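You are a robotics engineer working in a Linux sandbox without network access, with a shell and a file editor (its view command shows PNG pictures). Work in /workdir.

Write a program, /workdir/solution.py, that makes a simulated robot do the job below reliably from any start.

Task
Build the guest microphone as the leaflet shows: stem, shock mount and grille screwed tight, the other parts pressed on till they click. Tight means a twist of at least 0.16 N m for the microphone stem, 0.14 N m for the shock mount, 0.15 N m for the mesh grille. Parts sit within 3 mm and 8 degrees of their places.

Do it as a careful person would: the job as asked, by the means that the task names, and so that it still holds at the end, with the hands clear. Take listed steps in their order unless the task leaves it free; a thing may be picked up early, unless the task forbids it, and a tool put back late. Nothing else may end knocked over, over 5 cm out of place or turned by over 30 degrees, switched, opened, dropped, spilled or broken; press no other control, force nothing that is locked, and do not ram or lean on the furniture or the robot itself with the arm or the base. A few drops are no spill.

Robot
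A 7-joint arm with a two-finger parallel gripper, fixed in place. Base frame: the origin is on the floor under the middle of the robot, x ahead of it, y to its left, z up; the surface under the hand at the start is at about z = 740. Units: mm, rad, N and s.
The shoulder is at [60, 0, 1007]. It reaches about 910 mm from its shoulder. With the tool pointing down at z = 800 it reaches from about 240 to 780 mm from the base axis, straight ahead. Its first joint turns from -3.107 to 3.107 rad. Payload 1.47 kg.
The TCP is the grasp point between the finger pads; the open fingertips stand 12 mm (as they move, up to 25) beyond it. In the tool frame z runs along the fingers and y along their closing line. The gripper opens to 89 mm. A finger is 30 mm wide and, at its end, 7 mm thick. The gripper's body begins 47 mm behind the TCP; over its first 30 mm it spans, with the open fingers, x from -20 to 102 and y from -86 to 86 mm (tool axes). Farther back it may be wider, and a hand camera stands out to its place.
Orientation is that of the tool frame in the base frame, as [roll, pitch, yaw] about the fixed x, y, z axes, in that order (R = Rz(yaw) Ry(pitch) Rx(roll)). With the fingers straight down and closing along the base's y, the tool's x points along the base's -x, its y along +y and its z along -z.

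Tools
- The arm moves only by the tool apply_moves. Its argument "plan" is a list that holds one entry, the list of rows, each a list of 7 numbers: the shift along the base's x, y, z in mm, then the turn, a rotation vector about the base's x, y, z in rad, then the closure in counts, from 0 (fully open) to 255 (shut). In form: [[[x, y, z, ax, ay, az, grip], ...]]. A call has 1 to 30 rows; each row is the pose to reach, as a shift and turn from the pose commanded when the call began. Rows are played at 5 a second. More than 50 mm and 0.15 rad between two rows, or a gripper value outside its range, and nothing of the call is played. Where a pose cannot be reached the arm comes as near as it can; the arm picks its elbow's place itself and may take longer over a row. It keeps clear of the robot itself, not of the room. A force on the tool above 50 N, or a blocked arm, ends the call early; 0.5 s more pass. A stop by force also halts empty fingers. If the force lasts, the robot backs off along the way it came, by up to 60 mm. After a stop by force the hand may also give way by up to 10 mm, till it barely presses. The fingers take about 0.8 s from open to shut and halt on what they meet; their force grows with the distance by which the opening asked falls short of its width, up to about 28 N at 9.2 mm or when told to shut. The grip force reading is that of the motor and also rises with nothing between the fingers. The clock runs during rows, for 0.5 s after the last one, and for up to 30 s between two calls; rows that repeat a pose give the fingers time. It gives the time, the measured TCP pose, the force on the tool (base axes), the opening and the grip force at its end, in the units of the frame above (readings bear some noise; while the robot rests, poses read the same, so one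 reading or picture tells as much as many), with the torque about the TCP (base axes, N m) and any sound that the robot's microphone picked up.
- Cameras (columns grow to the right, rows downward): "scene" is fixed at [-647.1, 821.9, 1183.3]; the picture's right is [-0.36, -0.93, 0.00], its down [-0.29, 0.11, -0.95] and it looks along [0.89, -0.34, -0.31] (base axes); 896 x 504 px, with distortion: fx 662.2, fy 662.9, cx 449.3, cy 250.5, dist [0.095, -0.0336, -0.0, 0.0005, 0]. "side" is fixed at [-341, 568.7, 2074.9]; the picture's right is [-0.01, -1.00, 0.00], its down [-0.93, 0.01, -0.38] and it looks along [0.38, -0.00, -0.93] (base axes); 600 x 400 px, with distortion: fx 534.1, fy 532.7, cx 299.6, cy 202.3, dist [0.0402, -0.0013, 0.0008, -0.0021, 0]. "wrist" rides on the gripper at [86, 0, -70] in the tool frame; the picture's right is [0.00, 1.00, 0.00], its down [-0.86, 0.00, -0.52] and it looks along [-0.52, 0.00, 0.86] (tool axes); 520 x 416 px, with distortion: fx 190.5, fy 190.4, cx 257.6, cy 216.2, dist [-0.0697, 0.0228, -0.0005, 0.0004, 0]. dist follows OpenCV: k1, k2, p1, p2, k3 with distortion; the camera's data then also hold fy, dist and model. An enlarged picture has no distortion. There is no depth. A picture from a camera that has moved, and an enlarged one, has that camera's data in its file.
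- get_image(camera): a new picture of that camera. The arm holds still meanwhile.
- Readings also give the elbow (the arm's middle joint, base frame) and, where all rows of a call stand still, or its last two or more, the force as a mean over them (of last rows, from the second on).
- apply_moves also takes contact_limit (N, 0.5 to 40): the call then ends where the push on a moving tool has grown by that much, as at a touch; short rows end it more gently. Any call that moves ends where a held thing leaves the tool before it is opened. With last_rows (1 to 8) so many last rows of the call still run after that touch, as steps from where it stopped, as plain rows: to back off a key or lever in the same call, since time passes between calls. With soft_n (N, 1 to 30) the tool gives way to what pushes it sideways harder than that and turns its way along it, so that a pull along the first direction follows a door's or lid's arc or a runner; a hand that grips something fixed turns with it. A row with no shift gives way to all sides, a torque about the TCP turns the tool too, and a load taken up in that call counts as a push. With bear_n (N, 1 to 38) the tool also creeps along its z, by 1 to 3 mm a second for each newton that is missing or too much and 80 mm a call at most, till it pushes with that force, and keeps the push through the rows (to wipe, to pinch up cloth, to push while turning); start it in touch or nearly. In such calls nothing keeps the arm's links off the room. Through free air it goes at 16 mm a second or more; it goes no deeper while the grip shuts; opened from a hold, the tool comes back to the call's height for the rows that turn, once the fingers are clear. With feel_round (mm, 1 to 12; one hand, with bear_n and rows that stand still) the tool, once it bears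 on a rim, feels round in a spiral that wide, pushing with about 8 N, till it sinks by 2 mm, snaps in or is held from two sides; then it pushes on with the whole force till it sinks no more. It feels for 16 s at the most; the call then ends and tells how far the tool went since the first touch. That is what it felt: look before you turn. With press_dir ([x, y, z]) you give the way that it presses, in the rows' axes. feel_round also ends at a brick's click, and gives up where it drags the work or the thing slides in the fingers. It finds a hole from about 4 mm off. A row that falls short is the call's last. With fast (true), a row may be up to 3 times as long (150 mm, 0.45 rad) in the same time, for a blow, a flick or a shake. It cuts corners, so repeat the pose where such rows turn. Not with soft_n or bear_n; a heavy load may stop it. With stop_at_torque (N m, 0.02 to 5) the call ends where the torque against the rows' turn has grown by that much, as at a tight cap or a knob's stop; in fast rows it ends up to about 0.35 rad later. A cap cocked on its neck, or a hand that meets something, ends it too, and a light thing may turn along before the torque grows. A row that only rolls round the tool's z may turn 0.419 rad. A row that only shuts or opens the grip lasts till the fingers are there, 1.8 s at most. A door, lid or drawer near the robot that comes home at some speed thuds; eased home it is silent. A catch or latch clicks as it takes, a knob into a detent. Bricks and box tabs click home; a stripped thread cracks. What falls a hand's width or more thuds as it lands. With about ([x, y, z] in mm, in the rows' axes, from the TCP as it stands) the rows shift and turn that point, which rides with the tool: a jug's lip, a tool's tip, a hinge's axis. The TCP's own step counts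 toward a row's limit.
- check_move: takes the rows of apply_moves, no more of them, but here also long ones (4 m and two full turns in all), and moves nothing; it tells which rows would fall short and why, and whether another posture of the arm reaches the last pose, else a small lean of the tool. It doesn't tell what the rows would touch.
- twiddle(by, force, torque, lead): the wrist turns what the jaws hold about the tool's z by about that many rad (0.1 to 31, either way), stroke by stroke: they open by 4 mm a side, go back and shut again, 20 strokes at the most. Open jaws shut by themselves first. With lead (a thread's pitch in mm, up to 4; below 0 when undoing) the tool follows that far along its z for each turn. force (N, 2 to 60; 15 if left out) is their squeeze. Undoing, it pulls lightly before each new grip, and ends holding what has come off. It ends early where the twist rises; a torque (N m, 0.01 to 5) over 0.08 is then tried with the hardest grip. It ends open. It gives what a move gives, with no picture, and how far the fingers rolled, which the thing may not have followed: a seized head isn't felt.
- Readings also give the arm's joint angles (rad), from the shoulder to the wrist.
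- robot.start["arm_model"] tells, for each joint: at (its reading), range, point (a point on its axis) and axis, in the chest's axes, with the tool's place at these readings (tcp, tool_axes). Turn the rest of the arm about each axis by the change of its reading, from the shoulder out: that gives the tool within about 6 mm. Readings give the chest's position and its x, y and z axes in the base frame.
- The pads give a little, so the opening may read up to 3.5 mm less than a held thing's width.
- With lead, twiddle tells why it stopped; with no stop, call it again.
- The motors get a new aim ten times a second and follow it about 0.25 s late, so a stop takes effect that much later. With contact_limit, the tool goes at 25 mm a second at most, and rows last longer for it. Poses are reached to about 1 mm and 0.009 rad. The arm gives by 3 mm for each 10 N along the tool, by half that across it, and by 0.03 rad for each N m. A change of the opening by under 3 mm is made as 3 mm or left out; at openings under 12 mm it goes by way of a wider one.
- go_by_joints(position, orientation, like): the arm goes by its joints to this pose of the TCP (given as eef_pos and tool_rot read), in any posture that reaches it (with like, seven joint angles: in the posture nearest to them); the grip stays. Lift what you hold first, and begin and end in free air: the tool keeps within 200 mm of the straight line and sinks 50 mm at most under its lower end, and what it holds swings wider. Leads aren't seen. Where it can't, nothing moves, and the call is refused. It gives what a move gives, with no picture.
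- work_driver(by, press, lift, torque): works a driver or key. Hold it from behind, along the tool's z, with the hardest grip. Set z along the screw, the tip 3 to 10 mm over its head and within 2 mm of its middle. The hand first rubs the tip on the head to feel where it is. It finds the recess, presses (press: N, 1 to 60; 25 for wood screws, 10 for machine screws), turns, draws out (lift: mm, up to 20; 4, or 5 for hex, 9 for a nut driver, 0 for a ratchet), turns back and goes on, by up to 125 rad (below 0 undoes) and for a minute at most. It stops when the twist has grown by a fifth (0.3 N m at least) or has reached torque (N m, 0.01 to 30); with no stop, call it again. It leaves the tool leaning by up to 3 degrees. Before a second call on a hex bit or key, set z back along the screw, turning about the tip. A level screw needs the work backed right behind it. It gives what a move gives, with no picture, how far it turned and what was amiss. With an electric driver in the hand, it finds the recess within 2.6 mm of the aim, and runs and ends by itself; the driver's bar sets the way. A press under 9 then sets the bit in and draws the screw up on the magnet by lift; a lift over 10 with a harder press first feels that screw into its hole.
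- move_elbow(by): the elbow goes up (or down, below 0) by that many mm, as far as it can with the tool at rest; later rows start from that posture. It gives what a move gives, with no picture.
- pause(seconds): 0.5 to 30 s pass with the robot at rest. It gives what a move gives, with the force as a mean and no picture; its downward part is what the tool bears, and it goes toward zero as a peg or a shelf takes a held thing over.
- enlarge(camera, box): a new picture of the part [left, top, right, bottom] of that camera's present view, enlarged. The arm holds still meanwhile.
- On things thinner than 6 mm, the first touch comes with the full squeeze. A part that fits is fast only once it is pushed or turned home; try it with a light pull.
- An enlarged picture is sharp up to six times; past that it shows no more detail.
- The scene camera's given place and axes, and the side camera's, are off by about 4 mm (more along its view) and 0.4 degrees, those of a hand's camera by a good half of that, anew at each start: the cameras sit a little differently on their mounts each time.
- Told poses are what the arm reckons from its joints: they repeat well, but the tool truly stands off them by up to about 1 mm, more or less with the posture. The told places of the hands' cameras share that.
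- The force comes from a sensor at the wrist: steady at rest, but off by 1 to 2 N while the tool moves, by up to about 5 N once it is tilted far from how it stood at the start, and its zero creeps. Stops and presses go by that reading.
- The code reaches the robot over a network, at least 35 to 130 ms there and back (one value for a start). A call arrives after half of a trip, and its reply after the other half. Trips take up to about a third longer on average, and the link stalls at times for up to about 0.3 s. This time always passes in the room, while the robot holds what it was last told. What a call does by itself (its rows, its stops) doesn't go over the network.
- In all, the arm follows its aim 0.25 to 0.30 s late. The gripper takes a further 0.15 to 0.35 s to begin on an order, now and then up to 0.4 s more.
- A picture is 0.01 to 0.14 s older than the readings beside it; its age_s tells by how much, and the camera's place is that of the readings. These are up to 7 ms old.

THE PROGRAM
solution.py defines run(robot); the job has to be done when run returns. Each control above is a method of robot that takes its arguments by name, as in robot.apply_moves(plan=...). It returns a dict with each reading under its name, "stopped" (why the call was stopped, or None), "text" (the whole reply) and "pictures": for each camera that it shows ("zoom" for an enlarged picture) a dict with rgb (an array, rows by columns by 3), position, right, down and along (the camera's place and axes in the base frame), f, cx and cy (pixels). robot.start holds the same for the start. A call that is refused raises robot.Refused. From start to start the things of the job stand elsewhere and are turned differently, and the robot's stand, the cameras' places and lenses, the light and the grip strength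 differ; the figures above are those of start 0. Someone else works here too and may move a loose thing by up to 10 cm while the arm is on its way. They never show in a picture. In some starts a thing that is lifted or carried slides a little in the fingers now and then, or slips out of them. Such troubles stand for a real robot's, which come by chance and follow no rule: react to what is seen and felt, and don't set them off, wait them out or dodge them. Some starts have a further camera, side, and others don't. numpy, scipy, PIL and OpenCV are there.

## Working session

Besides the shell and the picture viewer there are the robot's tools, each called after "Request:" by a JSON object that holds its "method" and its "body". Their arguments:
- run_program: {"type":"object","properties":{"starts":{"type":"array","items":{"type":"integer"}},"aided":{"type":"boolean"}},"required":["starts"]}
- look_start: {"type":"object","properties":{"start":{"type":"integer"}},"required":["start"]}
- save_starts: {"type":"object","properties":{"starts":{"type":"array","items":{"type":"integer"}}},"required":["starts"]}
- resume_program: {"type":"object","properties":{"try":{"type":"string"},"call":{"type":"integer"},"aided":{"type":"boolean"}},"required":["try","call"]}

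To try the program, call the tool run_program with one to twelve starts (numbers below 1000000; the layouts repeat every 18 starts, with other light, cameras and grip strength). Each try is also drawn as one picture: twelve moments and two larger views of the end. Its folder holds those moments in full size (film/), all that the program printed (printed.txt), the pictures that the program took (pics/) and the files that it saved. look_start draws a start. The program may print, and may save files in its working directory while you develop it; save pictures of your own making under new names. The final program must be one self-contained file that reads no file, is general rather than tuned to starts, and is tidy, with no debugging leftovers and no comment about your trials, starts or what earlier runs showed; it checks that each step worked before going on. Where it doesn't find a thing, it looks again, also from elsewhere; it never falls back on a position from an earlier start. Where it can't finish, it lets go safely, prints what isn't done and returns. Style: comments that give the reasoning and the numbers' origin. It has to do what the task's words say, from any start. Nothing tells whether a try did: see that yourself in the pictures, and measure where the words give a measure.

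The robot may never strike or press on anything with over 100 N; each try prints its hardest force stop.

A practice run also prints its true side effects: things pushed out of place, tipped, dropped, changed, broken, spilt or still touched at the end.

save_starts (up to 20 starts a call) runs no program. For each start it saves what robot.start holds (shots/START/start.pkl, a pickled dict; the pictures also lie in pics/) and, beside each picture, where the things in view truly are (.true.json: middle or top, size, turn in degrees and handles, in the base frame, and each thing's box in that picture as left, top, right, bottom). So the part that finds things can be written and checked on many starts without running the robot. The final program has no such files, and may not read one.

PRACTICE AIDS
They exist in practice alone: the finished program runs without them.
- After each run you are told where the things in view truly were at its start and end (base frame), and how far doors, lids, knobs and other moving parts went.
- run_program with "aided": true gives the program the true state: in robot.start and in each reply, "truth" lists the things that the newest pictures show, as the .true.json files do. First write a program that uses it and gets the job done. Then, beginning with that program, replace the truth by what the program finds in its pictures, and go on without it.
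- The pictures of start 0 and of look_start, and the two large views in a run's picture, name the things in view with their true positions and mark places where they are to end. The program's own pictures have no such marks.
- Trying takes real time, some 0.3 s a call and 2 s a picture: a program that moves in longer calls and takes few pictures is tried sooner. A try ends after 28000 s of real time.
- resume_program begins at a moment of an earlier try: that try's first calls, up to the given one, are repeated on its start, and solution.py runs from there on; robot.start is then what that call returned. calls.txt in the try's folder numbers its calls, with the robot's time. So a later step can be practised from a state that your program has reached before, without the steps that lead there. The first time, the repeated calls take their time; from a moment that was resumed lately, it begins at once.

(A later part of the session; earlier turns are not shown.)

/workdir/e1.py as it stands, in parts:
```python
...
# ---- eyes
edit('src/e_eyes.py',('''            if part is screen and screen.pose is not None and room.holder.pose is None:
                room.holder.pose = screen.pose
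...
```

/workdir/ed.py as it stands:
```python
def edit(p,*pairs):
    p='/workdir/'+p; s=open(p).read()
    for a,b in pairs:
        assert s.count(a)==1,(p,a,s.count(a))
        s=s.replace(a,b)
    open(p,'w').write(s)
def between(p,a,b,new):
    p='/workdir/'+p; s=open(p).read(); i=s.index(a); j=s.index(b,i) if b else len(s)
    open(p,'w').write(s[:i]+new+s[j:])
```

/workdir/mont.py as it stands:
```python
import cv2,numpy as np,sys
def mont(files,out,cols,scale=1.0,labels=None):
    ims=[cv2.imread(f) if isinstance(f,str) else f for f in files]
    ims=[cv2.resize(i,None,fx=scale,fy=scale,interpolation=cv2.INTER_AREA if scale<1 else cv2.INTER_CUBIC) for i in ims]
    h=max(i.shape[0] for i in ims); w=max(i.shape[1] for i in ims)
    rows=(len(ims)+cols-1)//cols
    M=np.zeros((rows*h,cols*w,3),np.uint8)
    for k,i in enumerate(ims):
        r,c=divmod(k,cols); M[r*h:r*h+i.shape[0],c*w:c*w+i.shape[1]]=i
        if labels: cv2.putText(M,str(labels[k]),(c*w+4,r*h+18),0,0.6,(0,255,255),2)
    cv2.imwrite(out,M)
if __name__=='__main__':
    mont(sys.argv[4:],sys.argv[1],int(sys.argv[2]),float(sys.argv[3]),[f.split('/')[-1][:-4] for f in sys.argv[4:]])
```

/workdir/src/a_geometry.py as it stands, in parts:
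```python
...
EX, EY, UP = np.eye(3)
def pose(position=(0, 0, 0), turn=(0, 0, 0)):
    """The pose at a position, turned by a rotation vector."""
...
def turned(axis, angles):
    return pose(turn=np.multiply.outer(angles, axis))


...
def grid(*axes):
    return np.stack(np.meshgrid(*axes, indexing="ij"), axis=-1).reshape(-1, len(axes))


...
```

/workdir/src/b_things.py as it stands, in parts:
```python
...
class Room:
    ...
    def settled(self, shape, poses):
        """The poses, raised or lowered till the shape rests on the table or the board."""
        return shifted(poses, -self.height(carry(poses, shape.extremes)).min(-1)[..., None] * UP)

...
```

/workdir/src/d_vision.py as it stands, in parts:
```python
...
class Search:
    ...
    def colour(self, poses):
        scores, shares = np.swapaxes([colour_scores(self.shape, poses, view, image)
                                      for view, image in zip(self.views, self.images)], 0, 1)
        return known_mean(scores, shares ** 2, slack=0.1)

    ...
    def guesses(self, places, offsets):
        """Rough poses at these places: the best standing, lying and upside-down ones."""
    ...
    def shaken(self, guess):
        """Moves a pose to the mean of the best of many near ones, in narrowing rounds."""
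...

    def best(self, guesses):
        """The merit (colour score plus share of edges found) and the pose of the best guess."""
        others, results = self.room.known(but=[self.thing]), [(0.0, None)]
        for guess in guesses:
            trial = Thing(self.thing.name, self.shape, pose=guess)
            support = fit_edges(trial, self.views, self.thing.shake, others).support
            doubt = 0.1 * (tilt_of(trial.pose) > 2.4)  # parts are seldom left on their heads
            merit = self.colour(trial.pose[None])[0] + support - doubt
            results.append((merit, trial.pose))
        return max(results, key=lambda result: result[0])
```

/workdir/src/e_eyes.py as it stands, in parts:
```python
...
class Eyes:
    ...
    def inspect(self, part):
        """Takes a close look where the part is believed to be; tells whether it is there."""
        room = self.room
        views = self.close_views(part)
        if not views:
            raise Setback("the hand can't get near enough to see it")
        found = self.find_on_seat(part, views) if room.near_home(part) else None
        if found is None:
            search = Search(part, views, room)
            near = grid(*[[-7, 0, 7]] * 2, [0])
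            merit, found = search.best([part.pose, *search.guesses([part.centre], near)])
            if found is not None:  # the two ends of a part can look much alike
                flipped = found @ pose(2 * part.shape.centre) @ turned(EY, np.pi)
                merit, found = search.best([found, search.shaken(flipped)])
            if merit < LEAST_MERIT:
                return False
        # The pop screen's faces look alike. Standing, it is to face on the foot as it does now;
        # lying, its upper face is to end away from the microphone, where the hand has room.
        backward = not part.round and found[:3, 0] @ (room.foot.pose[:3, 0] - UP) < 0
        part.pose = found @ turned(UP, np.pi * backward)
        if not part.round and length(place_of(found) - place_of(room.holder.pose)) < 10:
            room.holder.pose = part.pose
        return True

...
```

```bash
cd /workdir; python - <<'E'
from ed import *
edit('src/e_eyes.py',
("""            near = grid(*[[-7, 0, 7]] * 2, [0])
            merit, found = search.best([part.pose, *search.guesses([part.centre], near)])
            if found is not None:  # the two ends of a part can look much alike
                flipped = found @ pose(2 * part.shape.centre) @ turned(EY, np.pi)
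                merit, found = search.best([found, search.shaken(flipped)])
""","""            near = grid(*[np.linspace(-20, 20, 5)] * 2, [0])
            merit, found = search.best([part.pose, *search.guesses([part.centre], near)])
            if found is not None:
                merit, found = search.best([found, *search.look_alikes(found)])
"""))
edit('src/d_vision.py',
("""    def best(self, guesses):
""","""    def look_alikes(self, guess):
        \"\"\"One stretch of a part can pass for another, either way round. Gives for each way the
        best of the poses slid along its axis.\"\"\"
        slid = guess @ pose(np.outer(np.arange(-28, 29, 4), UP))
        for poses in (slid, slid @ pose(2 * self.shape.centre) @ turned(EY, np.pi)):
            poses = self.room.settled(self.shape, poses)
            yield self.shaken(poses[np.argmax(self.colour(poses))])

    def best(self, guesses):
"""))
E
export OMP_NUM_THREADS=1; time python t41.py '06[2-4]*' 22 2;  time python t41.py '06[2-4]*' 3 2
```

```text
WRONG ('064_start119/o/0116', 'shock mount', True, 1.0, 81.8, 0)
83 not found 0 cpu 1.3
foam cover 13 of 13 [1.13 1.14 1.23] [1.5  2.02]
mesh grille 9 of 9 [1.09 1.11 1.16] [1.4  2.14]
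microphone body 12 of 12 [1.22 1.27 1.31] [1.7  2.08]
microphone capsule 13 of 13 [0.98 1.31 1.41] [1.7  2.08]
microphone stem 15 of 15 [1.02 1.03 1.09] [1.1  1.86]
pop screen 9 of 9 [0.88 0.89 0.99] [1.2 2.1]
shock mount 11 of 12 [1.15 1.24 1.37] [1.5 2.2]
WRONG ('064_start119/o/0116', 'shock mount', True, 1.0, 81.8, 0)
83 not found 0 cpu 1.4
foam cover 13 of 13 [1.13 1.14 1.21] [1.5  2.02]
mesh grille 9 of 9 [1.1  1.12 1.17] [1.4  2.14]
microphone body 12 of 12 [1.22 1.27 1.32] [1.7  2.08]
microphone capsule 13 of 13 [0.98 1.37 1.4 ] [1.7  2.08]
microphone stem 15 of 15 [1.02 1.03 1.09] [1.1  1.86]
pop screen 9 of 9 [0.89 0.91 0.99] [1.3 2.1]
shock mount 11 of 12 [1.14 1.24 1.37] [1.5 2.1]
real	1m5.292s
user	1m57.607s
sys	0m2.041s

real	1m9.511s
user	2m2.772s
sys	0m1.958s
```

```bash
cd /workdir; export OMP_NUM_THREADS=1; time python t41.py '06[2-4]*' 40 2;  time python t41.py '06[2-4]*' 55 2; grep -h "inspect True" runs/0[4-6]*/log.txt | awk '{print $4,$5,$3}' | sort -k3 -n | awk '{k=$1" "$2; if(c[k]++<6) s[k]=s[k]" "$3} END{for(k in s) print k,s[k]}'
```

```text
WRONG ('062_start108/o/0240', 'microphone capsule', True, 0.88, 5.2, 28)
WRONG ('062_start110/o/0123', 'shock mount', True, 0.82, 11.3, 82)
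WRONG ('063_start113/o/0301', 'microphone capsule', True, 0.88, 6.1, 29)
WRONG ('063_start114/o/0406', 'pop screen', True, 0.79, 4.2, 3)
WRONG ('063_start116/o/0043', 'microphone stem', True, 0.8, 5.4, 15)
WRONG ('063_start116/o/0389', 'pop screen', True, 0.79, 4.7, 3)
WRONG ('063_start118/o/0154', 'shock mount', True, 0.81, 13.3, 94)
WRONG ('064_start119/o/0116', 'shock mount', True, 1.0, 81.8, 0)
WRONG ('064_start119/o/0157', 'shock mount', True, 0.86, 11.6, 90)
WRONG ('064_start122/o/0115', 'shock mount', True, 0.77, 10.3, 91)
WRONG ('064_start123/o/0124', 'shock mount', True, 0.81, 11.2, 94)
83 not found 18 cpu 1.4
foam cover 13 of 13 [1.11 1.12 1.2 ] [1.5  2.12]
mesh grille 8 of 9 [1.05 1.09 1.15] [1.3  2.06]
microphone body 11 of 12 [1.22 1.25 1.3 ] [1.8 2.1]
microphone capsule 0 of 13 [0. 0. 0.] [0. 0.]
microphone stem 10 of 15 [1.02 1.03 1.11] [1.35 1.9 ]
pop screen 6 of 9 [0.84 0.85 0.91] [1.15 2.45]
shock mount 6 of 12 [1.14 1.21 1.35] [1.7 2.1]
WRONG ('062_start105/o/0388', 'foam cover', True, 0.75, 4.9, 86)
WRONG ('062_start106/o/0174', 'shock mount', True, 0.84, 11.1, 81)
WRONG ('062_start106/o/0446', 'foam cover', True, 0.78, 3.4, 78)
WRONG ('064_start119/o/0116', 'shock mount', True, 1.0, 81.8, 0)
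WRONG ('064_start119/o/0157', 'shock mount', True, 0.93, 4.0, 19)
WRONG ('064_start120/o/0127', 'shock mount', True, 0.75, 90.2, 90)
WRONG ('064_start122/o/0115', 'shock mount', True, 0.76, 11.0, 92)
WRONG ('064_start122/o/0340', 'foam cover', True, 0.75, 2.6, 94)
WRONG ('064_start125/o/0453', 'foam cover', True, 0.78, 4.7, 90)
83 not found 54 cpu 1.3
foam cover 2 of 13 [1.16 1.16 1.17] [1.85 2.61]
mesh grille 0 of 9 [0. 0. 0.] [0. 0.]
microphone body 9 of 12 [1.22 1.26 1.31] [1.8  2.18]
microphone capsule 0 of 13 [0. 0. 0.] [0. 0.]
microphone stem 6 of 15 [1.09 1.1  1.15] [1.75 1.9 ]
pop screen 0 of 9 [0. 0. 0.] [0. 0.]
shock mount 3 of 12 [1.18 1.19 1.25] [1.9  2.06]
shock mount  0.81 1.00 1.14 1.23 1.24 1.24
pop screen  0.76 0.80 0.81 0.83 0.85 0.85
foam cover  1.12 1.12 1.13 1.13 1.15 1.15
microphone stem  0.28 1.00 1.02 1.02 1.03 1.03
microphone capsule  0.01 0.97 0.97 1.02 1.23 1.28
mesh grille  0.88 0.96 0.96 0.99 1.02 1.03
microphone body  0.84 0.98 1.03 1.06 1.18 1.21
real	1m10.913s
user	2m5.303s
sys	0m2.047s

real	1m5.318s
user	1m56.395s
sys	0m1.936s
```

```bash
cd /workdir; grep -H "inspect False" runs/0[3-6]*/log.txt | sed -E 's/runs.//; s/.log.txt://; s/microphone //; s/ +/ /g' | cut -c1-150; grep -H "inspect True 0.[78].* pop" runs/0[4-6]*/log.txt | sed -E 's/runs.//; s/.log.txt://; s/ +/ /g' | cut -c1-150
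```

```text
030_start51 inspect False 0.20 pop screen c=[442. 286. 857.] tilt=0.3 err=[ 13. -120. 106.] true tilt=92 yaw=-79.6/45.0
030_start51 inspect False 0.00 pop screen c=[247. 489.5 878.5] tilt=0.0 err=[-182. 83.5 127.5] true tilt=92 yaw=-49.8/45.0
030_start51 inspect False 0.00 pop screen c=[247. 489.5 878.5] tilt=0.0 err=[-182. 83.5 127.5] true tilt=92 yaw=-49.8/45.0
030_start51 inspect False 0.00 pop screen c=[247. 489.5 878.5] tilt=0.0 err=[-182. 83.5 127.5] true tilt=92 yaw=-49.8/45.0
030_start51 inspect False 0.00 pop screen c=[247. 489.5 878.5] tilt=0.0 err=[-182. 83.5 127.5] true tilt=92 yaw=-49.8/45.0
030_start51 inspect False 0.00 pop screen c=[247. 489.5 878.5] tilt=0.0 err=[-182. 83.5 127.5] true tilt=92 yaw=-49.8/45.0
030_start51 inspect False 0.13 pop screen c=[226.4 167.4 851. ] tilt=0.2 err=[-202.6 -238.6 100. ] true tilt=92 yaw=-35.2/45.0
030_start51 inspect False 0.00 pop screen c=[247. 489.5 878.5] tilt=0.0 err=[-182. 83.5 127.5] true tilt=92 yaw=-49.8/45.0
030_start51 inspect False 0.00 pop screen c=[223.3 170. 851. ] tilt=0.3 err=[-205.7 -236. 100. ] true tilt=92 yaw=-32.8/45.0
030_start51 inspect False 0.00 pop screen c=[247. 489.5 878.5] tilt=0.0 err=[-182. 83.5 127.5] true tilt=92 yaw=-49.8/45.0
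030_start51 inspect False 0.08 pop screen c=[226.9 167.6 851. ] tilt=0.3 err=[-202.1 -238.4 100. ] true tilt=92 yaw=-34.5/45.0
030_start51 inspect False 0.00 pop screen c=[247. 489.5 878.5] tilt=0.0 err=[-182. 83.5 127.5] true tilt=92 yaw=-49.8/45.0
030_start51 inspect False 0.13 pop screen c=[225.7 168.7 851. ] tilt=0.2 err=[-203.3 -237.3 100. ] true tilt=92 yaw=-34.6/45.0
030_start51 inspect False 0.00 pop screen c=[247. 489.5 878.5] tilt=0.0 err=[-182. 83.5 127.5] true tilt=92 yaw=-49.8/45.0
038_start51 inspect False 0.35 pop screen c=[479.9 500. 751. ] tilt=87.3 err=[45.9 96. -0. ] true tilt=92 yaw=-106.3/36.0
038_start51 inspect False 0.32 pop screen c=[480.4 478.3 750.5] tilt=90.1 err=[46.4 74.3 -0.5] true tilt=92 yaw=-81.7/36.0
038_start51 inspect False 0.00 pop screen c=[246.8 489.3 878.5] tilt=0.0 err=[-187.2 85.3 127.5] true tilt=92 yaw=-49.5/36.0
038_start51 inspect False 0.66 pop screen c=[347.5 451.4 751.5] tilt=93.4 err=[-86.5 47.4 0.5] true tilt=92 yaw=-131.9/36.0
038_start51 inspect False 0.70 pop screen c=[347.3 452.1 752.7] tilt=94.3 err=[-86.7 48.1 1.7] true tilt=92 yaw=-136.2/36.0
038_start51 inspect False 0.67 pop screen c=[483.3 451.4 743.1] tilt=87.7 err=[49.3 47.4 -7.9] true tilt=92 yaw=-130.2/36.0
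038_start51 inspect False 0.00 pop screen c=[246.8 489.3 878.5] tilt=0.0 err=[-187.2 85.3 127.5] true tilt=92 yaw=-49.5/36.0
038_start51 inspect False 0.10 pop screen c=[225.7 169.4 851. ] tilt=0.4 err=[-208.3 -234.6 100. ] true tilt=92 yaw=-34.4/36.0
038_start51 inspect False 0.28 pop screen c=[480.2 475.8 749.5] tilt=88.3 err=[46.2 71.8 -1.5] true tilt=92 yaw=-127.4/36.0
039_start51 inspect False 0.00 pop screen c=[225.6 168.6 851. ] tilt=0.4 err=[-208.4 -235.4 100. ] true tilt=92 yaw=-34.1/36.0
040_start67 inspect False 0.55 stem c=[ 39.6 687.5 784. ] tilt=20.8 err=[-38.4 176.5 25. ] true tilt=96
040_start67 inspect False 0.13 stem c=[200.5 196.5 755.4] tilt=93.9 err=[ 122.5 -314.5 -3.6] true tilt=96
040_start67 inspect False 0.28 stem c=[221.4 505.3 803.5] tilt=0.0 err=[143.4 -5.7 44.5] true tilt=96
040_start67 inspect False 0.10 foam cover c=[220.5 502.2 955.1] tilt=0.0 err=[ 29.5 107.2 180.1] true tilt=90
040_start68 inspect False 0.06 stem c=[324.2 278.6 759.5] tilt=95.1 err=[ 30.2 -65.4 0.5] true tilt=96
040_start72 inspect False 0.48 body c=[ 66.4 468.7 767. ] tilt=89.8 err=[-35.6 16.7 0. ] true tilt=90
041_start73 inspect False 0.74 pop screen c=[108.7 708.3 857. ] tilt=0.8 err=[-1.3 4.3 0. ] true tilt=0 yaw=-44.7/-45.0
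041_start79 inspect False 0.19 foam cover c=[ 256.8 543.4 1080.7] tilt=0.2 err=[-101.2 147.4 305.7] true tilt=0
055_start80 inspect False 0.33 foam cover c=[335.3 215.9 775.1] tilt=1.1 err=[-28.7 -47.1 0.1] true tilt=0
055_start81 inspect False 0.12 shock mount c=[179.4 282. 775.3] tilt=116.0 err=[ -49.6 -427. 9.3] true tilt=22
055_start81 inspect False 0.08 mesh grille c=[248.7 209. 763.7] tilt=98.5 err=[-245.3 -184. -5.3] true tilt=0
055_start85 inspect False 0.00 mesh grille c=[232.8 232.7 766. ] tilt=10.5 err=[ 33.8 -10.3 4. ] true tilt=90
055_start85 inspect False 0.57 mesh grille c=[ 40.7 702.4 763.2] tilt=83.0 err=[-158.3 459.4 1.2] true tilt=90
055_start85 inspect False 0.40 mesh grille c=[221.9 504.8 948. ] tilt=0.0 err=[ 22.9 261.8 186. ] true tilt=90
055_start86 inspect False 0.03 shock mount c=[302.3 425.9 768.1] tilt=0.3 err=[12.3 54.9 0.1] true tilt=0
056_start88 inspect False 0.05 shock mount c=[124. 456.1 768. ] tilt=0.1 err=[ 0. -67.9 0. ] true tilt=0
056_start89 inspect False 0.52 body c=[174.1 436. 767.2] tilt=90.6 err=[-31.9 -13. 0.2] true tilt=90
056_start89 inspect False 0.03 body c=[330.1 357.2 793.6] tilt=0.3 err=[-85.9 32.2 0.6] true tilt=0
056_start89 inspect False 0.27 body c=[422.7 393.7 794.7] tilt=11.6 err=[ 6.7 68.7 1.7] true tilt=0
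056_start89 inspect False 0.00 body c=[292.8 510.7 891.5] tilt=0.0 err=[-123.2 185.7 98.5] true tilt=0
056_start92 inspect False 0.60 stem c=[271.8 802.9 756.4] tilt=87.7 err=[181.8 221.9 -2.6] true tilt=96
060_start93 inspect False 0.64 pop screen c=[477.5 374.2 857. ] tilt=0.3 err=[2.5 3.2 0. ] true tilt=0 yaw=-88.9/-90.0
060_start93 inspect False 0.64 pop screen c=[476.8 373. 857.4] tilt=0.8 err=[1.8 2. 0.4] true tilt=0 yaw=-90.2/-90.0
060_start93 inspect False 0.00 pop screen c=[467.5 180.1 878.5] tilt=0.0 err=[ -7.5 -190.9 21.5] true tilt=0 yaw=-92.4/-90.0
060_start94 inspect False 0.18 capsule c=[564.9 335.2 754.3] tilt=19.6 err=[-29.1 92.2 3.3] true tilt=0
060_start95 inspect False 0.04 body c=[416.1 340.9 767.2] tilt=90.3 err=[47.1 44.9 0.2] true tilt=90
060_start97 inspect False 0.15 foam cover c=[305.5 352.8 775.1] tilt=0.9 err=[-48.5 24.8 0.1] true tilt=0
061_start101 inspect False 0.02 body c=[442.9 -55.4 767.3] tilt=90.8 err=[ 99.9 -101.4 0.3] true tilt=90
061_start103 inspect False 0.56 stem c=[ 38.8 689.1 784. ] tilt=21.4 err=[-39.2 178.1 25. ] true tilt=96
061_start103 inspect False 0.18 stem c=[203.9 197.6 753.9] tilt=103.2 err=[ 125.9 -313.4 -5.1] true tilt=96
061_start103 inspect False 0.31 stem c=[221.3 506.7 803.5] tilt=0.0 err=[143.3 -4.3 44.5] true tilt=96
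062_start105 inspect False 0.17 body c=[374.3 331. 766.9] tilt=90.0 err=[49.3 37. -0.1] true tilt=90
062_start107 inspect False 0.28 stem c=[259.1 208.5 755.2] tilt=89.7 err=[ -32.9 -298.5 -47.8] true tilt=0
062_start107 inspect False 0.28 stem c=[ 42.9 412.9 776.2] tilt=7.5 err=[-249.1 -94.1 -26.8] true tilt=0
063_start113 inspect False 0.18 body c=[415.2 339.2 767.1] tilt=90.1 err=[ -1.8 -63.8 0.1] true tilt=90
064_start119 inspect False 0.10 shock mount c=[325.6 309.4 768.1] tilt=0.4 err=[-19.4 79.4 0.1] true tilt=0
064_start123 inspect False 0.31 body c=[386.3 287.1 793.6] tilt=0.3 err=[-44.7 44.1 26.6] true tilt=90
064_start125 inspect False 0.14 shock mount c=[185.7 275.6 775.2] tilt=115.8 err=[ -35.3 -445.4 9.2] true tilt=17
064_start125 inspect False 0.00 mesh grille c=[249.5 209.4 763. ] tilt=95.5 err=[-183.5 -182.6 -6. ] true tilt=0
064_start125 inspect False 0.00 foam cover c=[414.8 203.8 768.8] tilt=0.3 err=[13.8 67.8 -0.2] true tilt=0
041_start73 inspect True 0.89 pop screen c=[110.5 704.7 859. ] tilt=0.3 err=[0.5 0.7 2. ] true tilt=0 yaw=-45.1/-45.0
055_start83 inspect True 0.89 pop screen c=[475.4 320.7 858.9] tilt=0.0 err=[0.4 0.7 1.9] true tilt=0 yaw=-90.0/-90.0
056_start88 inspect True 0.83 pop screen c=[145.1 668.5 857.5] tilt=0.3 err=[0.1 0.5 0.5] true tilt=0 yaw=-45.7/-45.0
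060_start93 inspect True 0.85 pop screen c=[474.7 373.2 858.5] tilt=0.4 err=[-0.3 2.2 1.5] true tilt=0 yaw=-90.0/-90.0
061_start100 inspect True 0.89 pop screen c=[ 74.7 669.3 857.4] tilt=0.2 err=[0.7 1.3 0.4] true tilt=0 yaw=-44.8/-45.0
061_start101 inspect True 0.85 pop screen c=[477.8 319.9 858.6] tilt=0.3 err=[ 2.8 -0.1 1.6] true tilt=0 yaw=-90.1/-90.0
061_start98 inspect True 0.89 pop screen c=[ 75.1 668.8 858.4] tilt=0.4 err=[1.1 0.8 1.4] true tilt=0 yaw=-45.1/-45.0
062_start106 inspect True 0.86 pop screen c=[143.4 668. 859.6] tilt=0.2 err=[-1.6 0. 2.6] true tilt=0 yaw=-44.7/-45.0
063_start113 inspect True 0.76 pop screen c=[145.9 668.5 858.8] tilt=0.3 err=[0.9 0.5 1.8] true tilt=0 yaw=-45.3/-45.0
063_start115 inspect True 0.81 pop screen c=[ 71.6 738.8 857.1] tilt=0.5 err=[-2.4 -0.2 0.1] true tilt=0 yaw=-44.3/-45.0
063_start118 inspect True 0.87 pop screen c=[ 74.4 669.5 858.5] tilt=0.4 err=[0.4 0.5 1.5] true tilt=0 yaw=-45.0/-45.0
064_start120 inspect True 0.80 pop screen c=[108.7 703.4 857.7] tilt=0.2 err=[-1.3 0.4 0.7] true tilt=0 yaw=-45.4/-45.0
064_start122 inspect True 0.88 pop screen c=[425.2 469.8 858.2] tilt=0.1 err=[ 0.2 -0.2 1.2] true tilt=0 yaw=-90.0/-90.0
```

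```bash
cd /workdir; grep -n "inspect .* pop\|inspect .*pop" runs/060_start93/log.txt runs/063_start113/log.txt | cut -c1-140; ls runs/060_start93/o/*inspect.jpg | tail -12 | xargs -n1 basename | tr '\n' ' '; python mont.py v/m.jpg 3 0.7 $(ls runs/060_start93/o/*inspect.jpg | tail -12 | head -6) $(ls runs/063_start113/o/*inspect.jpg | tail -3) && echo ok
```

```text
runs/060_start93/log.txt:411:inspect pop screen cpu=69
runs/060_start93/log.txt:415:  inspect False 0.64 pop screen c=[477.5 374.2 857. ] tilt=0.3 err=[2.5 3.2 0. ] true tilt=0 yaw=-88.9/-90.0
runs/060_start93/log.txt:434:inspect pop screen cpu=90
runs/060_start93/log.txt:438:  inspect False 0.64 pop screen c=[476.8 373.  857.4] tilt=0.8 err=[1.8 2.  0.4] true tilt=0 yaw=-90.2/-90.0
runs/060_start93/log.txt:439:inspect pop screen cpu=92
runs/060_start93/log.txt:444:  inspect False 0.00 pop screen c=[467.5 180.1 878.5] tilt=0.0 err=[  -7.5 -190.9   21.5] true tilt=0 yaw=-92.4
runs/060_start93/log.txt:482:inspect pop screen cpu=137
runs/060_start93/log.txt:487:  inspect True 0.85 pop screen c=[474.7 373.2 858.5] tilt=0.4 err=[-0.3  2.2  1.5] true tilt=0 yaw=-90.0/-90.0
runs/063_start113/log.txt:481:inspect pop screen cpu=89
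runs/063_start113/log.txt:486:  inspect True 0.76 pop screen c=[145.9 668.5 858.8] tilt=0.3 err=[0.9 0.5 1.8] true tilt=0 yaw=-45.3/-45.0
0377_inspect.jpg 0380_inspect.jpg 0383_inspect.jpg 0402_inspect.jpg 0405_inspect.jpg 0408_inspect.jpg 0411_inspect.jpg 0414_inspect.jpg 0417_inspect.jpg 0454_inspect.jpg 0457_inspect.jpg 0460_inspect.jpg ok
```

View /workdir/v/m.jpg

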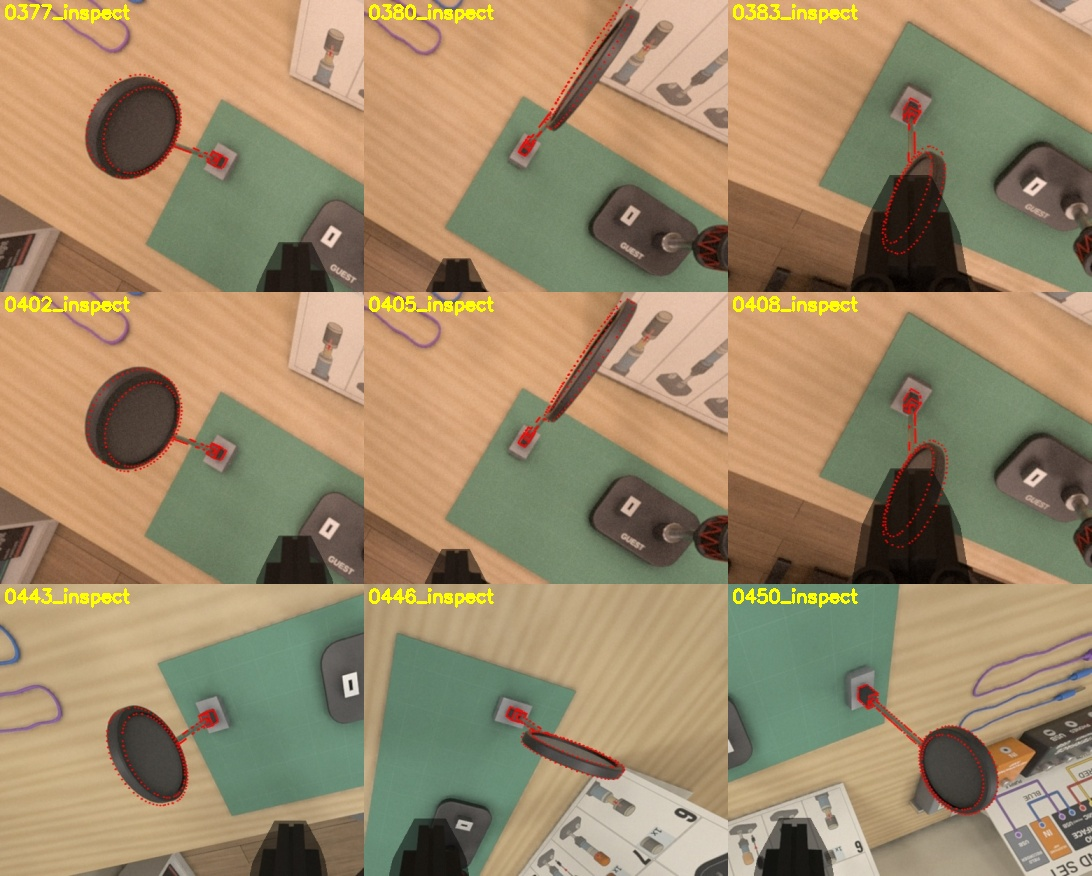

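```bash
cd /workdir && wc -l src/*.py && cat src/e_eyes.py
```

```text
   14 src/0_head.py
  109 src/a_geometry.py
  327 src/b_things.py
  331 src/c_arm.py
  317 src/d_vision.py
  338 src/e_eyes.py
  450 src/f_job.py
 1886 total


# ----------------------------------------------------------------------------------------------
# Looking for things with the hand's camera
# ----------------------------------------------------------------------------------------------

LEAST_MERIT = 0.75  # seen closely, a part in its true pose scores 0.95 to 1.6
LEAST_FAR_MERIT = 0.5  # from afar, 0.7 or more
LEAST_SUPPORT = 0.3  # edges found: 0.45 to 0.9 of a thing that is there, under 0.2 of one gone
LEVEL_SPREAD = np.array([1, 1, 0, 0, 0, 0.015])  # of a thing that rests flat: x, y and heading


class Eyes:
    def __init__(self, robot, arm, room):
        self.robot, self.arm, self.room = robot, arm, room
        self.lens = robot.start["pictures"]["wrist"]
        self.mounting = inv(arm.tool) @ camera_pose(self.lens)  # as told, in the tool frame
        self.correction = None  # of that, once it has been measured
        self.tint = None
        self.sweeps = 0
        self.in_doubt = True  # whether things need a new survey
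        # The board shows in the first pictures well enough to tell where to look closer.
        patch = green_patch([View(picture) for picture in robot.start["pictures"].values()])
        ahead = np.arctan2(arm.tool[1, 3], arm.tool[0, 3])
        under_hand = turned(UP, ahead - np.pi / 2) @ pose((0, 500, TABLE_Z))
        room.board.pose = patch[0] if patch else under_hand

    def take(self, box):
        """An enlarged picture, with the gripper blanked out."""
        try:
            reply = self.robot.enlarge(camera="wrist", box=[float(side) for side in box])
        except self.robot.Refused as refusal:
            raise Setback(f"a picture was refused ({refusal})") from refusal
        view = View(reply["pictures"]["zoom"], self.tint)
        if self.correction is not None:
            view.frame = view.frame @ self.correction
        pieces = [carry(self.arm.tool, piece) for piece in gripper_pieces(self.arm.opening)]
        view.logs = blanked(view, view.logs, pieces)
        return view

    def zoom(self, point, radius):
        """A picture of a ball round a point."""
        lens, (rows, columns) = self.lens, self.lens["rgb"].shape[:2]
        seen = carry(inv(self.arm.tool @ self.mounting), point[None])[0]
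        depth = max(seen[2], 30)
        ray = np.clip(seen[:2] / depth, -1.3, 1.3)
        bend = 1 + lens["dist"][0] * (ray @ ray) + lens["dist"][1] * (ray @ ray) ** 2
        middle = np.array([lens["cx"], lens["cy"]]) + lens["f"] * ray * bend
        # Off the axis a ball's picture is stretched; past six times there is no more detail.
        half = max(lens["f"] * radius / depth * np.sqrt(1 + ray @ ray), rows / 12)
        half = min(half, rows / 2) * np.array([columns / rows, 1])
        middle = np.clip(middle, half, np.array([columns, rows]) - half)
        return self.take([*(middle - half), *(middle + half)])

    def look_at(self, thing):
        return self.zoom(thing.centre, thing.shape.radius + 12)

    def sweep(self):
        """Wide pictures from four stations; each sweep turns the hand another way."""
        arm, (rows, columns) = self.arm, self.lens["rgb"].shape[:2]
        turn = (0, 0.5, -0.5, 1.2, -1.2)[self.sweeps % 5]
        self.sweeps += 1
        views = []
        # With the camera on the far side and a lean of 0.2 rad, the picture above the fingers
        # spans the board and the table's near edge; with 0.7, the board and the leaflet.
        for along, lean in ((-170, 0.2), (0, 0.2), (0, 0.7), (170, 0.2)):
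            hand = turned(EX, lean) @ turned(UP, turn - np.pi / 2) @ HAND_DOWN
            offsets = grid([0, -40, 40], [0, -50, 50], [0, 60, 200])
            stations = self.room.board.pose @ pose(offsets + (along, -60, SAFE_Z + 20 - TABLE_Z))
            paths = arm.ranked((stations @ hand)[:, None], arm.moving_points(), 20,
                               merits=-length(offsets))
            if arm.go_to_first(paths) is None:
                continue
            for left in (0, 0.41):
                view = self.take([left * columns, 0, (left + 0.59) * columns, 0.59 * rows])
                view.logs = blanked(view, view.logs, hulls_of([arm.held] if arm.held else []))
                views.append(view)
        return views

    def find_board(self):
        """Sweeps till the pictures hold the whole board, and gives them."""
        board, expected = self.room.board, self.room.board.pose
        for aside in (-0.6, 0.6, -1.2, 0.3, -0.3, 0):
            views = self.sweep()
            if self.correction is not None and views:  # it is measured already, and fixed
                return views
            patch = green_patch(views) if views else None
            if patch is None:
                board.pose = turned(UP, aside) @ expected  # look further round the robot
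                continue
            moved = length(place_of(patch[0]) - place_of(board.pose))
            board.pose = patch[0]
            if moved < 100 and np.abs(patch[1] - BOARD_SIZE).max() < 40:
                self.tint = np.median(np.concatenate([view.tones[view.green] for view in views]), 0)
                for view in views:
                    view.tint = self.tint
                return views
        raise Setback("the work board is not in sight")

    def spot(self, thing, views, allowed, last):
        """The thing's pose in wide pictures, or None; the last known pose is tried too."""
        room = self.room
        own = [thing, room.holder] if thing.shape is SCREEN_SHAPE else [thing]
        search = Search(thing, views, room, left_out=room.known(but=own))
        if thing.blob:  # the patch may be that of its thick end alone
            offsets = grid(*[np.linspace(-1, 1, 5)] * 2, [0]) * thing.blob
            guesses = search.guesses(search.places(allowed), offsets)
        else:  # too large to make a patch of its own: try it everywhere
            guesses = search.guesses([np.zeros(3)], MAP[::7, ::7][allowed[::7, ::7]])
        merit, found = search.best(guesses)
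        if last is not None and search.best([last])[0] > max(merit - 0.15, LEAST_FAR_MERIT):
            return last  # which may come from a closer look
        return found if merit > LEAST_FAR_MERIT else None

    def survey(self):
        """Finds anew all that is loose on and round the board."""
        room = self.room
        views = self.find_board()
        self.sort_out(views)
        if self.correction is None:
            self.calibrate(views)
            for thing in room.known(but=[room.foot]):  # the corrected pictures tell better
                thing.pose = None
            fit_edges(room.board, views, 5 * LEVEL_SPREAD, [room.foot])
            self.sort_out(views)
        self.in_doubt = False

    def sort_out(self, views):
        """Tells from wide pictures what is where."""
        room = self.room
        screen, near = room.parts[-1], room.beyond_board(MAP) < 220
        loose = [part for part in room.parts if part not in [*room.built, self.arm.held]]
        last = {thing: thing.pose for thing in [room.foot, *loose]}
        # A part that is partly on can't be made out from afar; it goes where the foot goes.
        riders = [part for part in loose if room.near_home(part)]
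        loose = [part for part in loose if part not in riders]
        assembly = room.assembly()
        if self.correction is not None:  # from afar it may seem turned round; it is known better
            turn = heading_of(inv(room.board.pose) @ room.foot.pose)
            assembly.stances = stances(assembly.shape, turned(UP, turn + np.linspace(-1, 1, 9)))
        for thing in last:
            thing.pose = None
        room.place_foot(None)
        found = self.spot(assembly, views, near, last[room.foot])
        room.place_foot(last[room.foot] if found is None else found)
        for part in riders:
            part.pose = room.foot.pose @ inv(last[room.foot]) @ last[part]
        if room.leaflet.pose is None:
            behind = (np.abs(room.on_board(MAP)[..., :2] - (0, 310)) < (250, 130)).all(2)
            room.leaflet.pose = self.spot(room.leaflet, views, behind, None)
        # Large and plainly coloured parts go first, so that they can't be taken for the others.
        for part in sorted(loose, key=lambda part: (part.round, part.twist > 0, -part.blob)):
            part.pose = self.spot(part, views, near, last[part])
            if part is screen and room.holder.pose is None:
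                room.holder.pose = screen.pose
            elif part is screen and screen.pose is None:
                screen.pose = self.spot(room.fallen_screen, views, near, None)
        for part in loose:  # what did not show is still kept clear of
            part.pose = last[part] if part.pose is None else part.pose
        self.map_clutter(views)
        if found is None:
            raise Setback("the microphone foot is not in sight")
        if room.holder.pose is None:  # the hand must not go down beside a tall thing unseen
            raise Setback("the pop screen is not in sight")

    def map_clutter(self, views):
        """Marks the cells that no picture shows as bare table or board, or as a known thing."""
        room = self.room
        bare = [blanked(view, view.likeness[..., [BOARD, WOOD]].max(2), hulls_of(room.known()))
                for view in views]
        maps = from_above(views, bare, TABLE_Z)
        unknown = np.isfinite(maps).any(0) & (np.nan_to_num(maps).max(0) < 0.25)
        unknown &= room.on_board(MAP)[..., 1] > -BOARD_SIZE[1] / 2  # nearer lies the floor
        # What is under 20 mm wide is a shadow or a fringe.
        unknown = cv2.morphologyEx(np.uint8(unknown), cv2.MORPH_OPEN, np.ones((5, 5), np.uint8))
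        room.clutter = cv2.distanceTransform(1 - unknown, cv2.DIST_L2, 5).clip(0, 250) * CELL

    def calibrate(self, far_views):
        """Measures where the camera sits on the hand, and corrects the far pictures by that: the
        foot must be in one place in near pictures with the hand rolled all round. An error in
        the camera's aim cannot be told from one in its place, and is taken up with it."""
        arm, room, foot = self.arm, self.room, self.room.foot
        near_views = []
        outward = np.arctan2(foot.centre[1], foot.centre[0])
        for roll in (0.8, 2.3, -0.8, -2.3):
            stations = (pose(foot.centre + np.outer((145, 200, 260), UP))
                        @ turned(UP, outward + np.pi + roll) @ HAND_DOWN)
            paths = arm.ranked(stations[:, None], arm.moving_points(), 25, merits=(40, 20, 0))
            if arm.go_to_first(paths) is not None:
                near_views.append(self.look_at(foot))
        results, others = [], room.known(but=[foot])
        for flip in (0, np.pi):  # from afar, the foot's two ends look alike
            trial = Thing(foot.name, foot.shape, pose=foot.pose @ turned(UP, flip))
            views = list(map(copy, near_views))
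            fit = fit_edges(trial, views, 5 * LEVEL_SPREAD, others, (8, 6, 4, 3, 2, 2, 1.3, 1.3),
                            camera_spread=2.5)  # as the data sheet gives it
            supports = [fit_edges(copy(trial), [view], LEVEL_SPREAD, others, (1.3,)).support
                        for view in views]
            results.append((supports, trial.pose, fit.correction))
        supports, found, correction = max(results, key=lambda result: sum(result[0]))
        if len(supports) < 2 or min(supports) < LEAST_SUPPORT:
            raise Setback("the foot is not where it seemed to be")
        foot.pose, self.correction = found, correction
        for view in far_views:
            view.frame = view.frame @ correction

    def close_views(self, thing):
        """Pictures of a thing from three sides, from as near as the arm can safely come."""
        arm, centre, radius = self.arm, thing.centre, thing.shape.radius
        across = np.cross(unit(centre * (1, 1, 0)), UP)
        hands = (turned(across, np.array([0, 0.45]))[:, None] @ turned(UP, full_circle(12))
                 @ HAND_DOWN).reshape(-1, 4, 4)
        # Where in the picture the thing shall be (above the fingers), and how far off.
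        aims = unit(grid([-0.45, 0, 0.45], [-0.6, -0.3, 0], [1]))
        aims = np.concatenate([aims * (distance + 1.2 * radius) for distance in (160, 260)])
        places = centre - carry(hands @ self.mounting, aims)
        tools = shifted(hands[:, None], places).reshape(-1, 4, 4)
        sights = place_of(tools @ self.mounting) - centre
        lines = centre + sights[:, None] * np.linspace(0.15, 1, 18)[:, None]
        openness = self.room.distance(lines, ignore=[thing, arm.held]).min(1).clip(0, 25)
        # From about 30 degrees off the vertical both a part's top and its side show.
        merits = openness - length(sights) / 25 - 30 * np.abs(np.arccos(unit(sights)[:, 2]) - 0.52)
        views = []
        for _ in range(3):
            apart = np.min([length(unit(sights) - unit(view.eye - centre)) for view in views]
                           + [np.full(len(tools), 0.7)], axis=0)
            paths = arm.ranked(tools[:, None], arm.moving_points(), 25, merits=merits + 50 * apart)
            if arm.go_to_first(paths) is not None:
                views.append(self.zoom(centre, radius + 20))
        return views

    def find_on_seat(self, part, views):
        """The part's pose if it is on its place, partly on or askew; else None. Among things of
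        like colours, only its edges tell."""
        home = self.room.home(part)
        askew = pose(UP * part.entry, np.cross(UP, turned(UP, full_circle(6))[:, :3, 0]) * 0.35)
        partly = pose(np.outer(np.arange(0, part.entry + 3, 4), UP))
        trials = [Thing(part.name, part.shape, pose=home @ guess) for guess in [*partly, *askew]]
        others = self.room.known(but=[part])
        supports = [fit_edges(trial, views, part.shake, others).support for trial in trials]
        return trials[np.argmax(supports)].pose if max(supports) > 1.4 * LEAST_SUPPORT else None

    def inspect(self, part):
        """Takes a close look where the part is believed to be; tells whether it is there."""
        room = self.room
        views = self.close_views(part)
        if not views:
            raise Setback("the hand can't get near enough to see it")
        found = self.find_on_seat(part, views) if room.near_home(part) else None
        if found is None:
            search = Search(part, views, room)
            near = grid(*[np.linspace(-20, 20, 5)] * 2, [0])
            merit, found = search.best([part.pose, *search.guesses([part.centre], near)])
            if found is not None:
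                merit, found = search.best([found, *search.look_alikes(found)])
            if merit < LEAST_MERIT:
                return False
        # The pop screen's faces look alike. Standing, it is to face on the foot as it does now;
        # lying, its upper face is to end away from the microphone, where the hand has room.
        backward = not part.round and found[:3, 0] @ (room.foot.pose[:3, 0] - UP) < 0
        part.pose = found @ turned(UP, np.pi * backward)
        if not part.round and length(place_of(found) - place_of(room.holder.pose)) < 10:
            room.holder.pose = part.pose
        return True

    def locate(self, part):
        room = self.room
        if part.pose is not None and not room.near_home(part):  # it may have slipped in mid-air
            part.pose = room.settled(part.shape, part.pose)
        for attempt in range(5):
            if attempt == 2:  # it may have dropped onto its own place
                part.pose = shifted(room.home(part), UP * part.rest)
            elif attempt or part.pose is None:
                self.survey()
            if part.pose is not None and self.inspect(part):
                return
            part.pose = None
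        raise Setback("it is nowhere in sight")

    def check(self, thing, view, spread, if_hidden=False):
        """Corrects a thing's pose from one picture; tells whether the thing is there."""
        trial = copy(thing)
        others = [other for other in self.room.known() if other.name != thing.name]
        fit = fit_edges(trial, [view], spread, others)
        if fit.support > LEAST_SUPPORT:
            thing.pose = trial.pose
        return fit.support > LEAST_SUPPORT if fit.count else if_hidden

    def check_hold(self, views):
        """Corrects the held part's pose in the fingers; tells whether it was made out.

        The pads fix it across them, so it can only slide and swing between them.
        """
        arm, part, views = self.arm, self.arm.held, list(map(copy, views))
        sight = (part.centre - views[0].eye) @ arm.tool[:3, :3]
        axes = turned(EY, np.arctan2(sight[0], sight[2]))  # the tool's, with z along that line
        for view in views:
            view.frame = inv(arm.tool @ axes) @ view.frame
        flattening = arm.opening / arm.held_width if part.squeeze else 1
        squashed = inv(arm.hold) @ np.diag([1, flattening, 1, 1]) @ arm.hold
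        middle, down = pose(part.shape.centre), -UP @ (arm.tool @ axes)[:3, :3]
        before = inv(axes) @ arm.hold @ middle

        def fitted(stride, spread):
            x, z, swing = stride
            start = pose((x, 0, z), EY * swing) @ inv(axes) @ arm.hold
            trial = Thing(part.name, part.shape, pose=start @ squashed)
            fit, found = fit_edges(trial, views, spread), trial.pose @ inv(squashed)
            # One camera tells distance only to 4 mm, and hardly at all for the pop screen, which
            # it sees on edge. But a part either stays put, or its weight draws it straight down.
            step = step_between(before, found @ middle)
            drop = step[0] / down[0] if abs(step[0]) > 1.5 else 0
            error = step[2] - (drop * down[2] if 0 < drop < 14 else 0)
            if abs(error) < (4 if part.round else 12) and length(step[3:]) < 0.04:
                line = place_of(found @ middle) - views[0].eye
                found = shifted(found, -line * error / line[2])
            return fit, found

        def merit(fit, found):
            """Counts edges, lest a pose gain by hiding some. Long slides are the rarer ones, and
            swings rarer still."""
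            step = step_between(before, found @ middle)
            gain = (fit.support - LEAST_SUPPORT) * fit.count / max(kept.count, 50)
            return gain - 0.002 * length(step[:3]) - 5 * min(length(step[3:]), 0.15) ** 2

        kept, found = fitted((0, 0, 0), (2.5, 0.4, 2.5, 0.004, 0.008, 0.004))
        fit = kept
        strides = grid([-7, 0, 7], [-7, 0, 7], [0])
        if kept.support < 1.5 * LEAST_SUPPORT:  # try all that the pads could still hold
            swings = np.outer((4 / part.shape.radius, 0.35, 0.6), (-1, 1)).ravel()
            strides = grid(*[np.arange(-21, 22, 7)] * 2, swings)
        slid = max((fitted(stride, (2.5, 0.4, 2.5, 0.004, 0.05, 0.004)) for stride in strides),
                   key=lambda result: merit(*result))
        if merit(*slid) > merit(kept, found) + 0.08:
            fit, found = slid
        if fit.support > LEAST_SUPPORT:
            arm.take_hold(part, axes @ found)
        return fit.support > LEAST_SUPPORT
```

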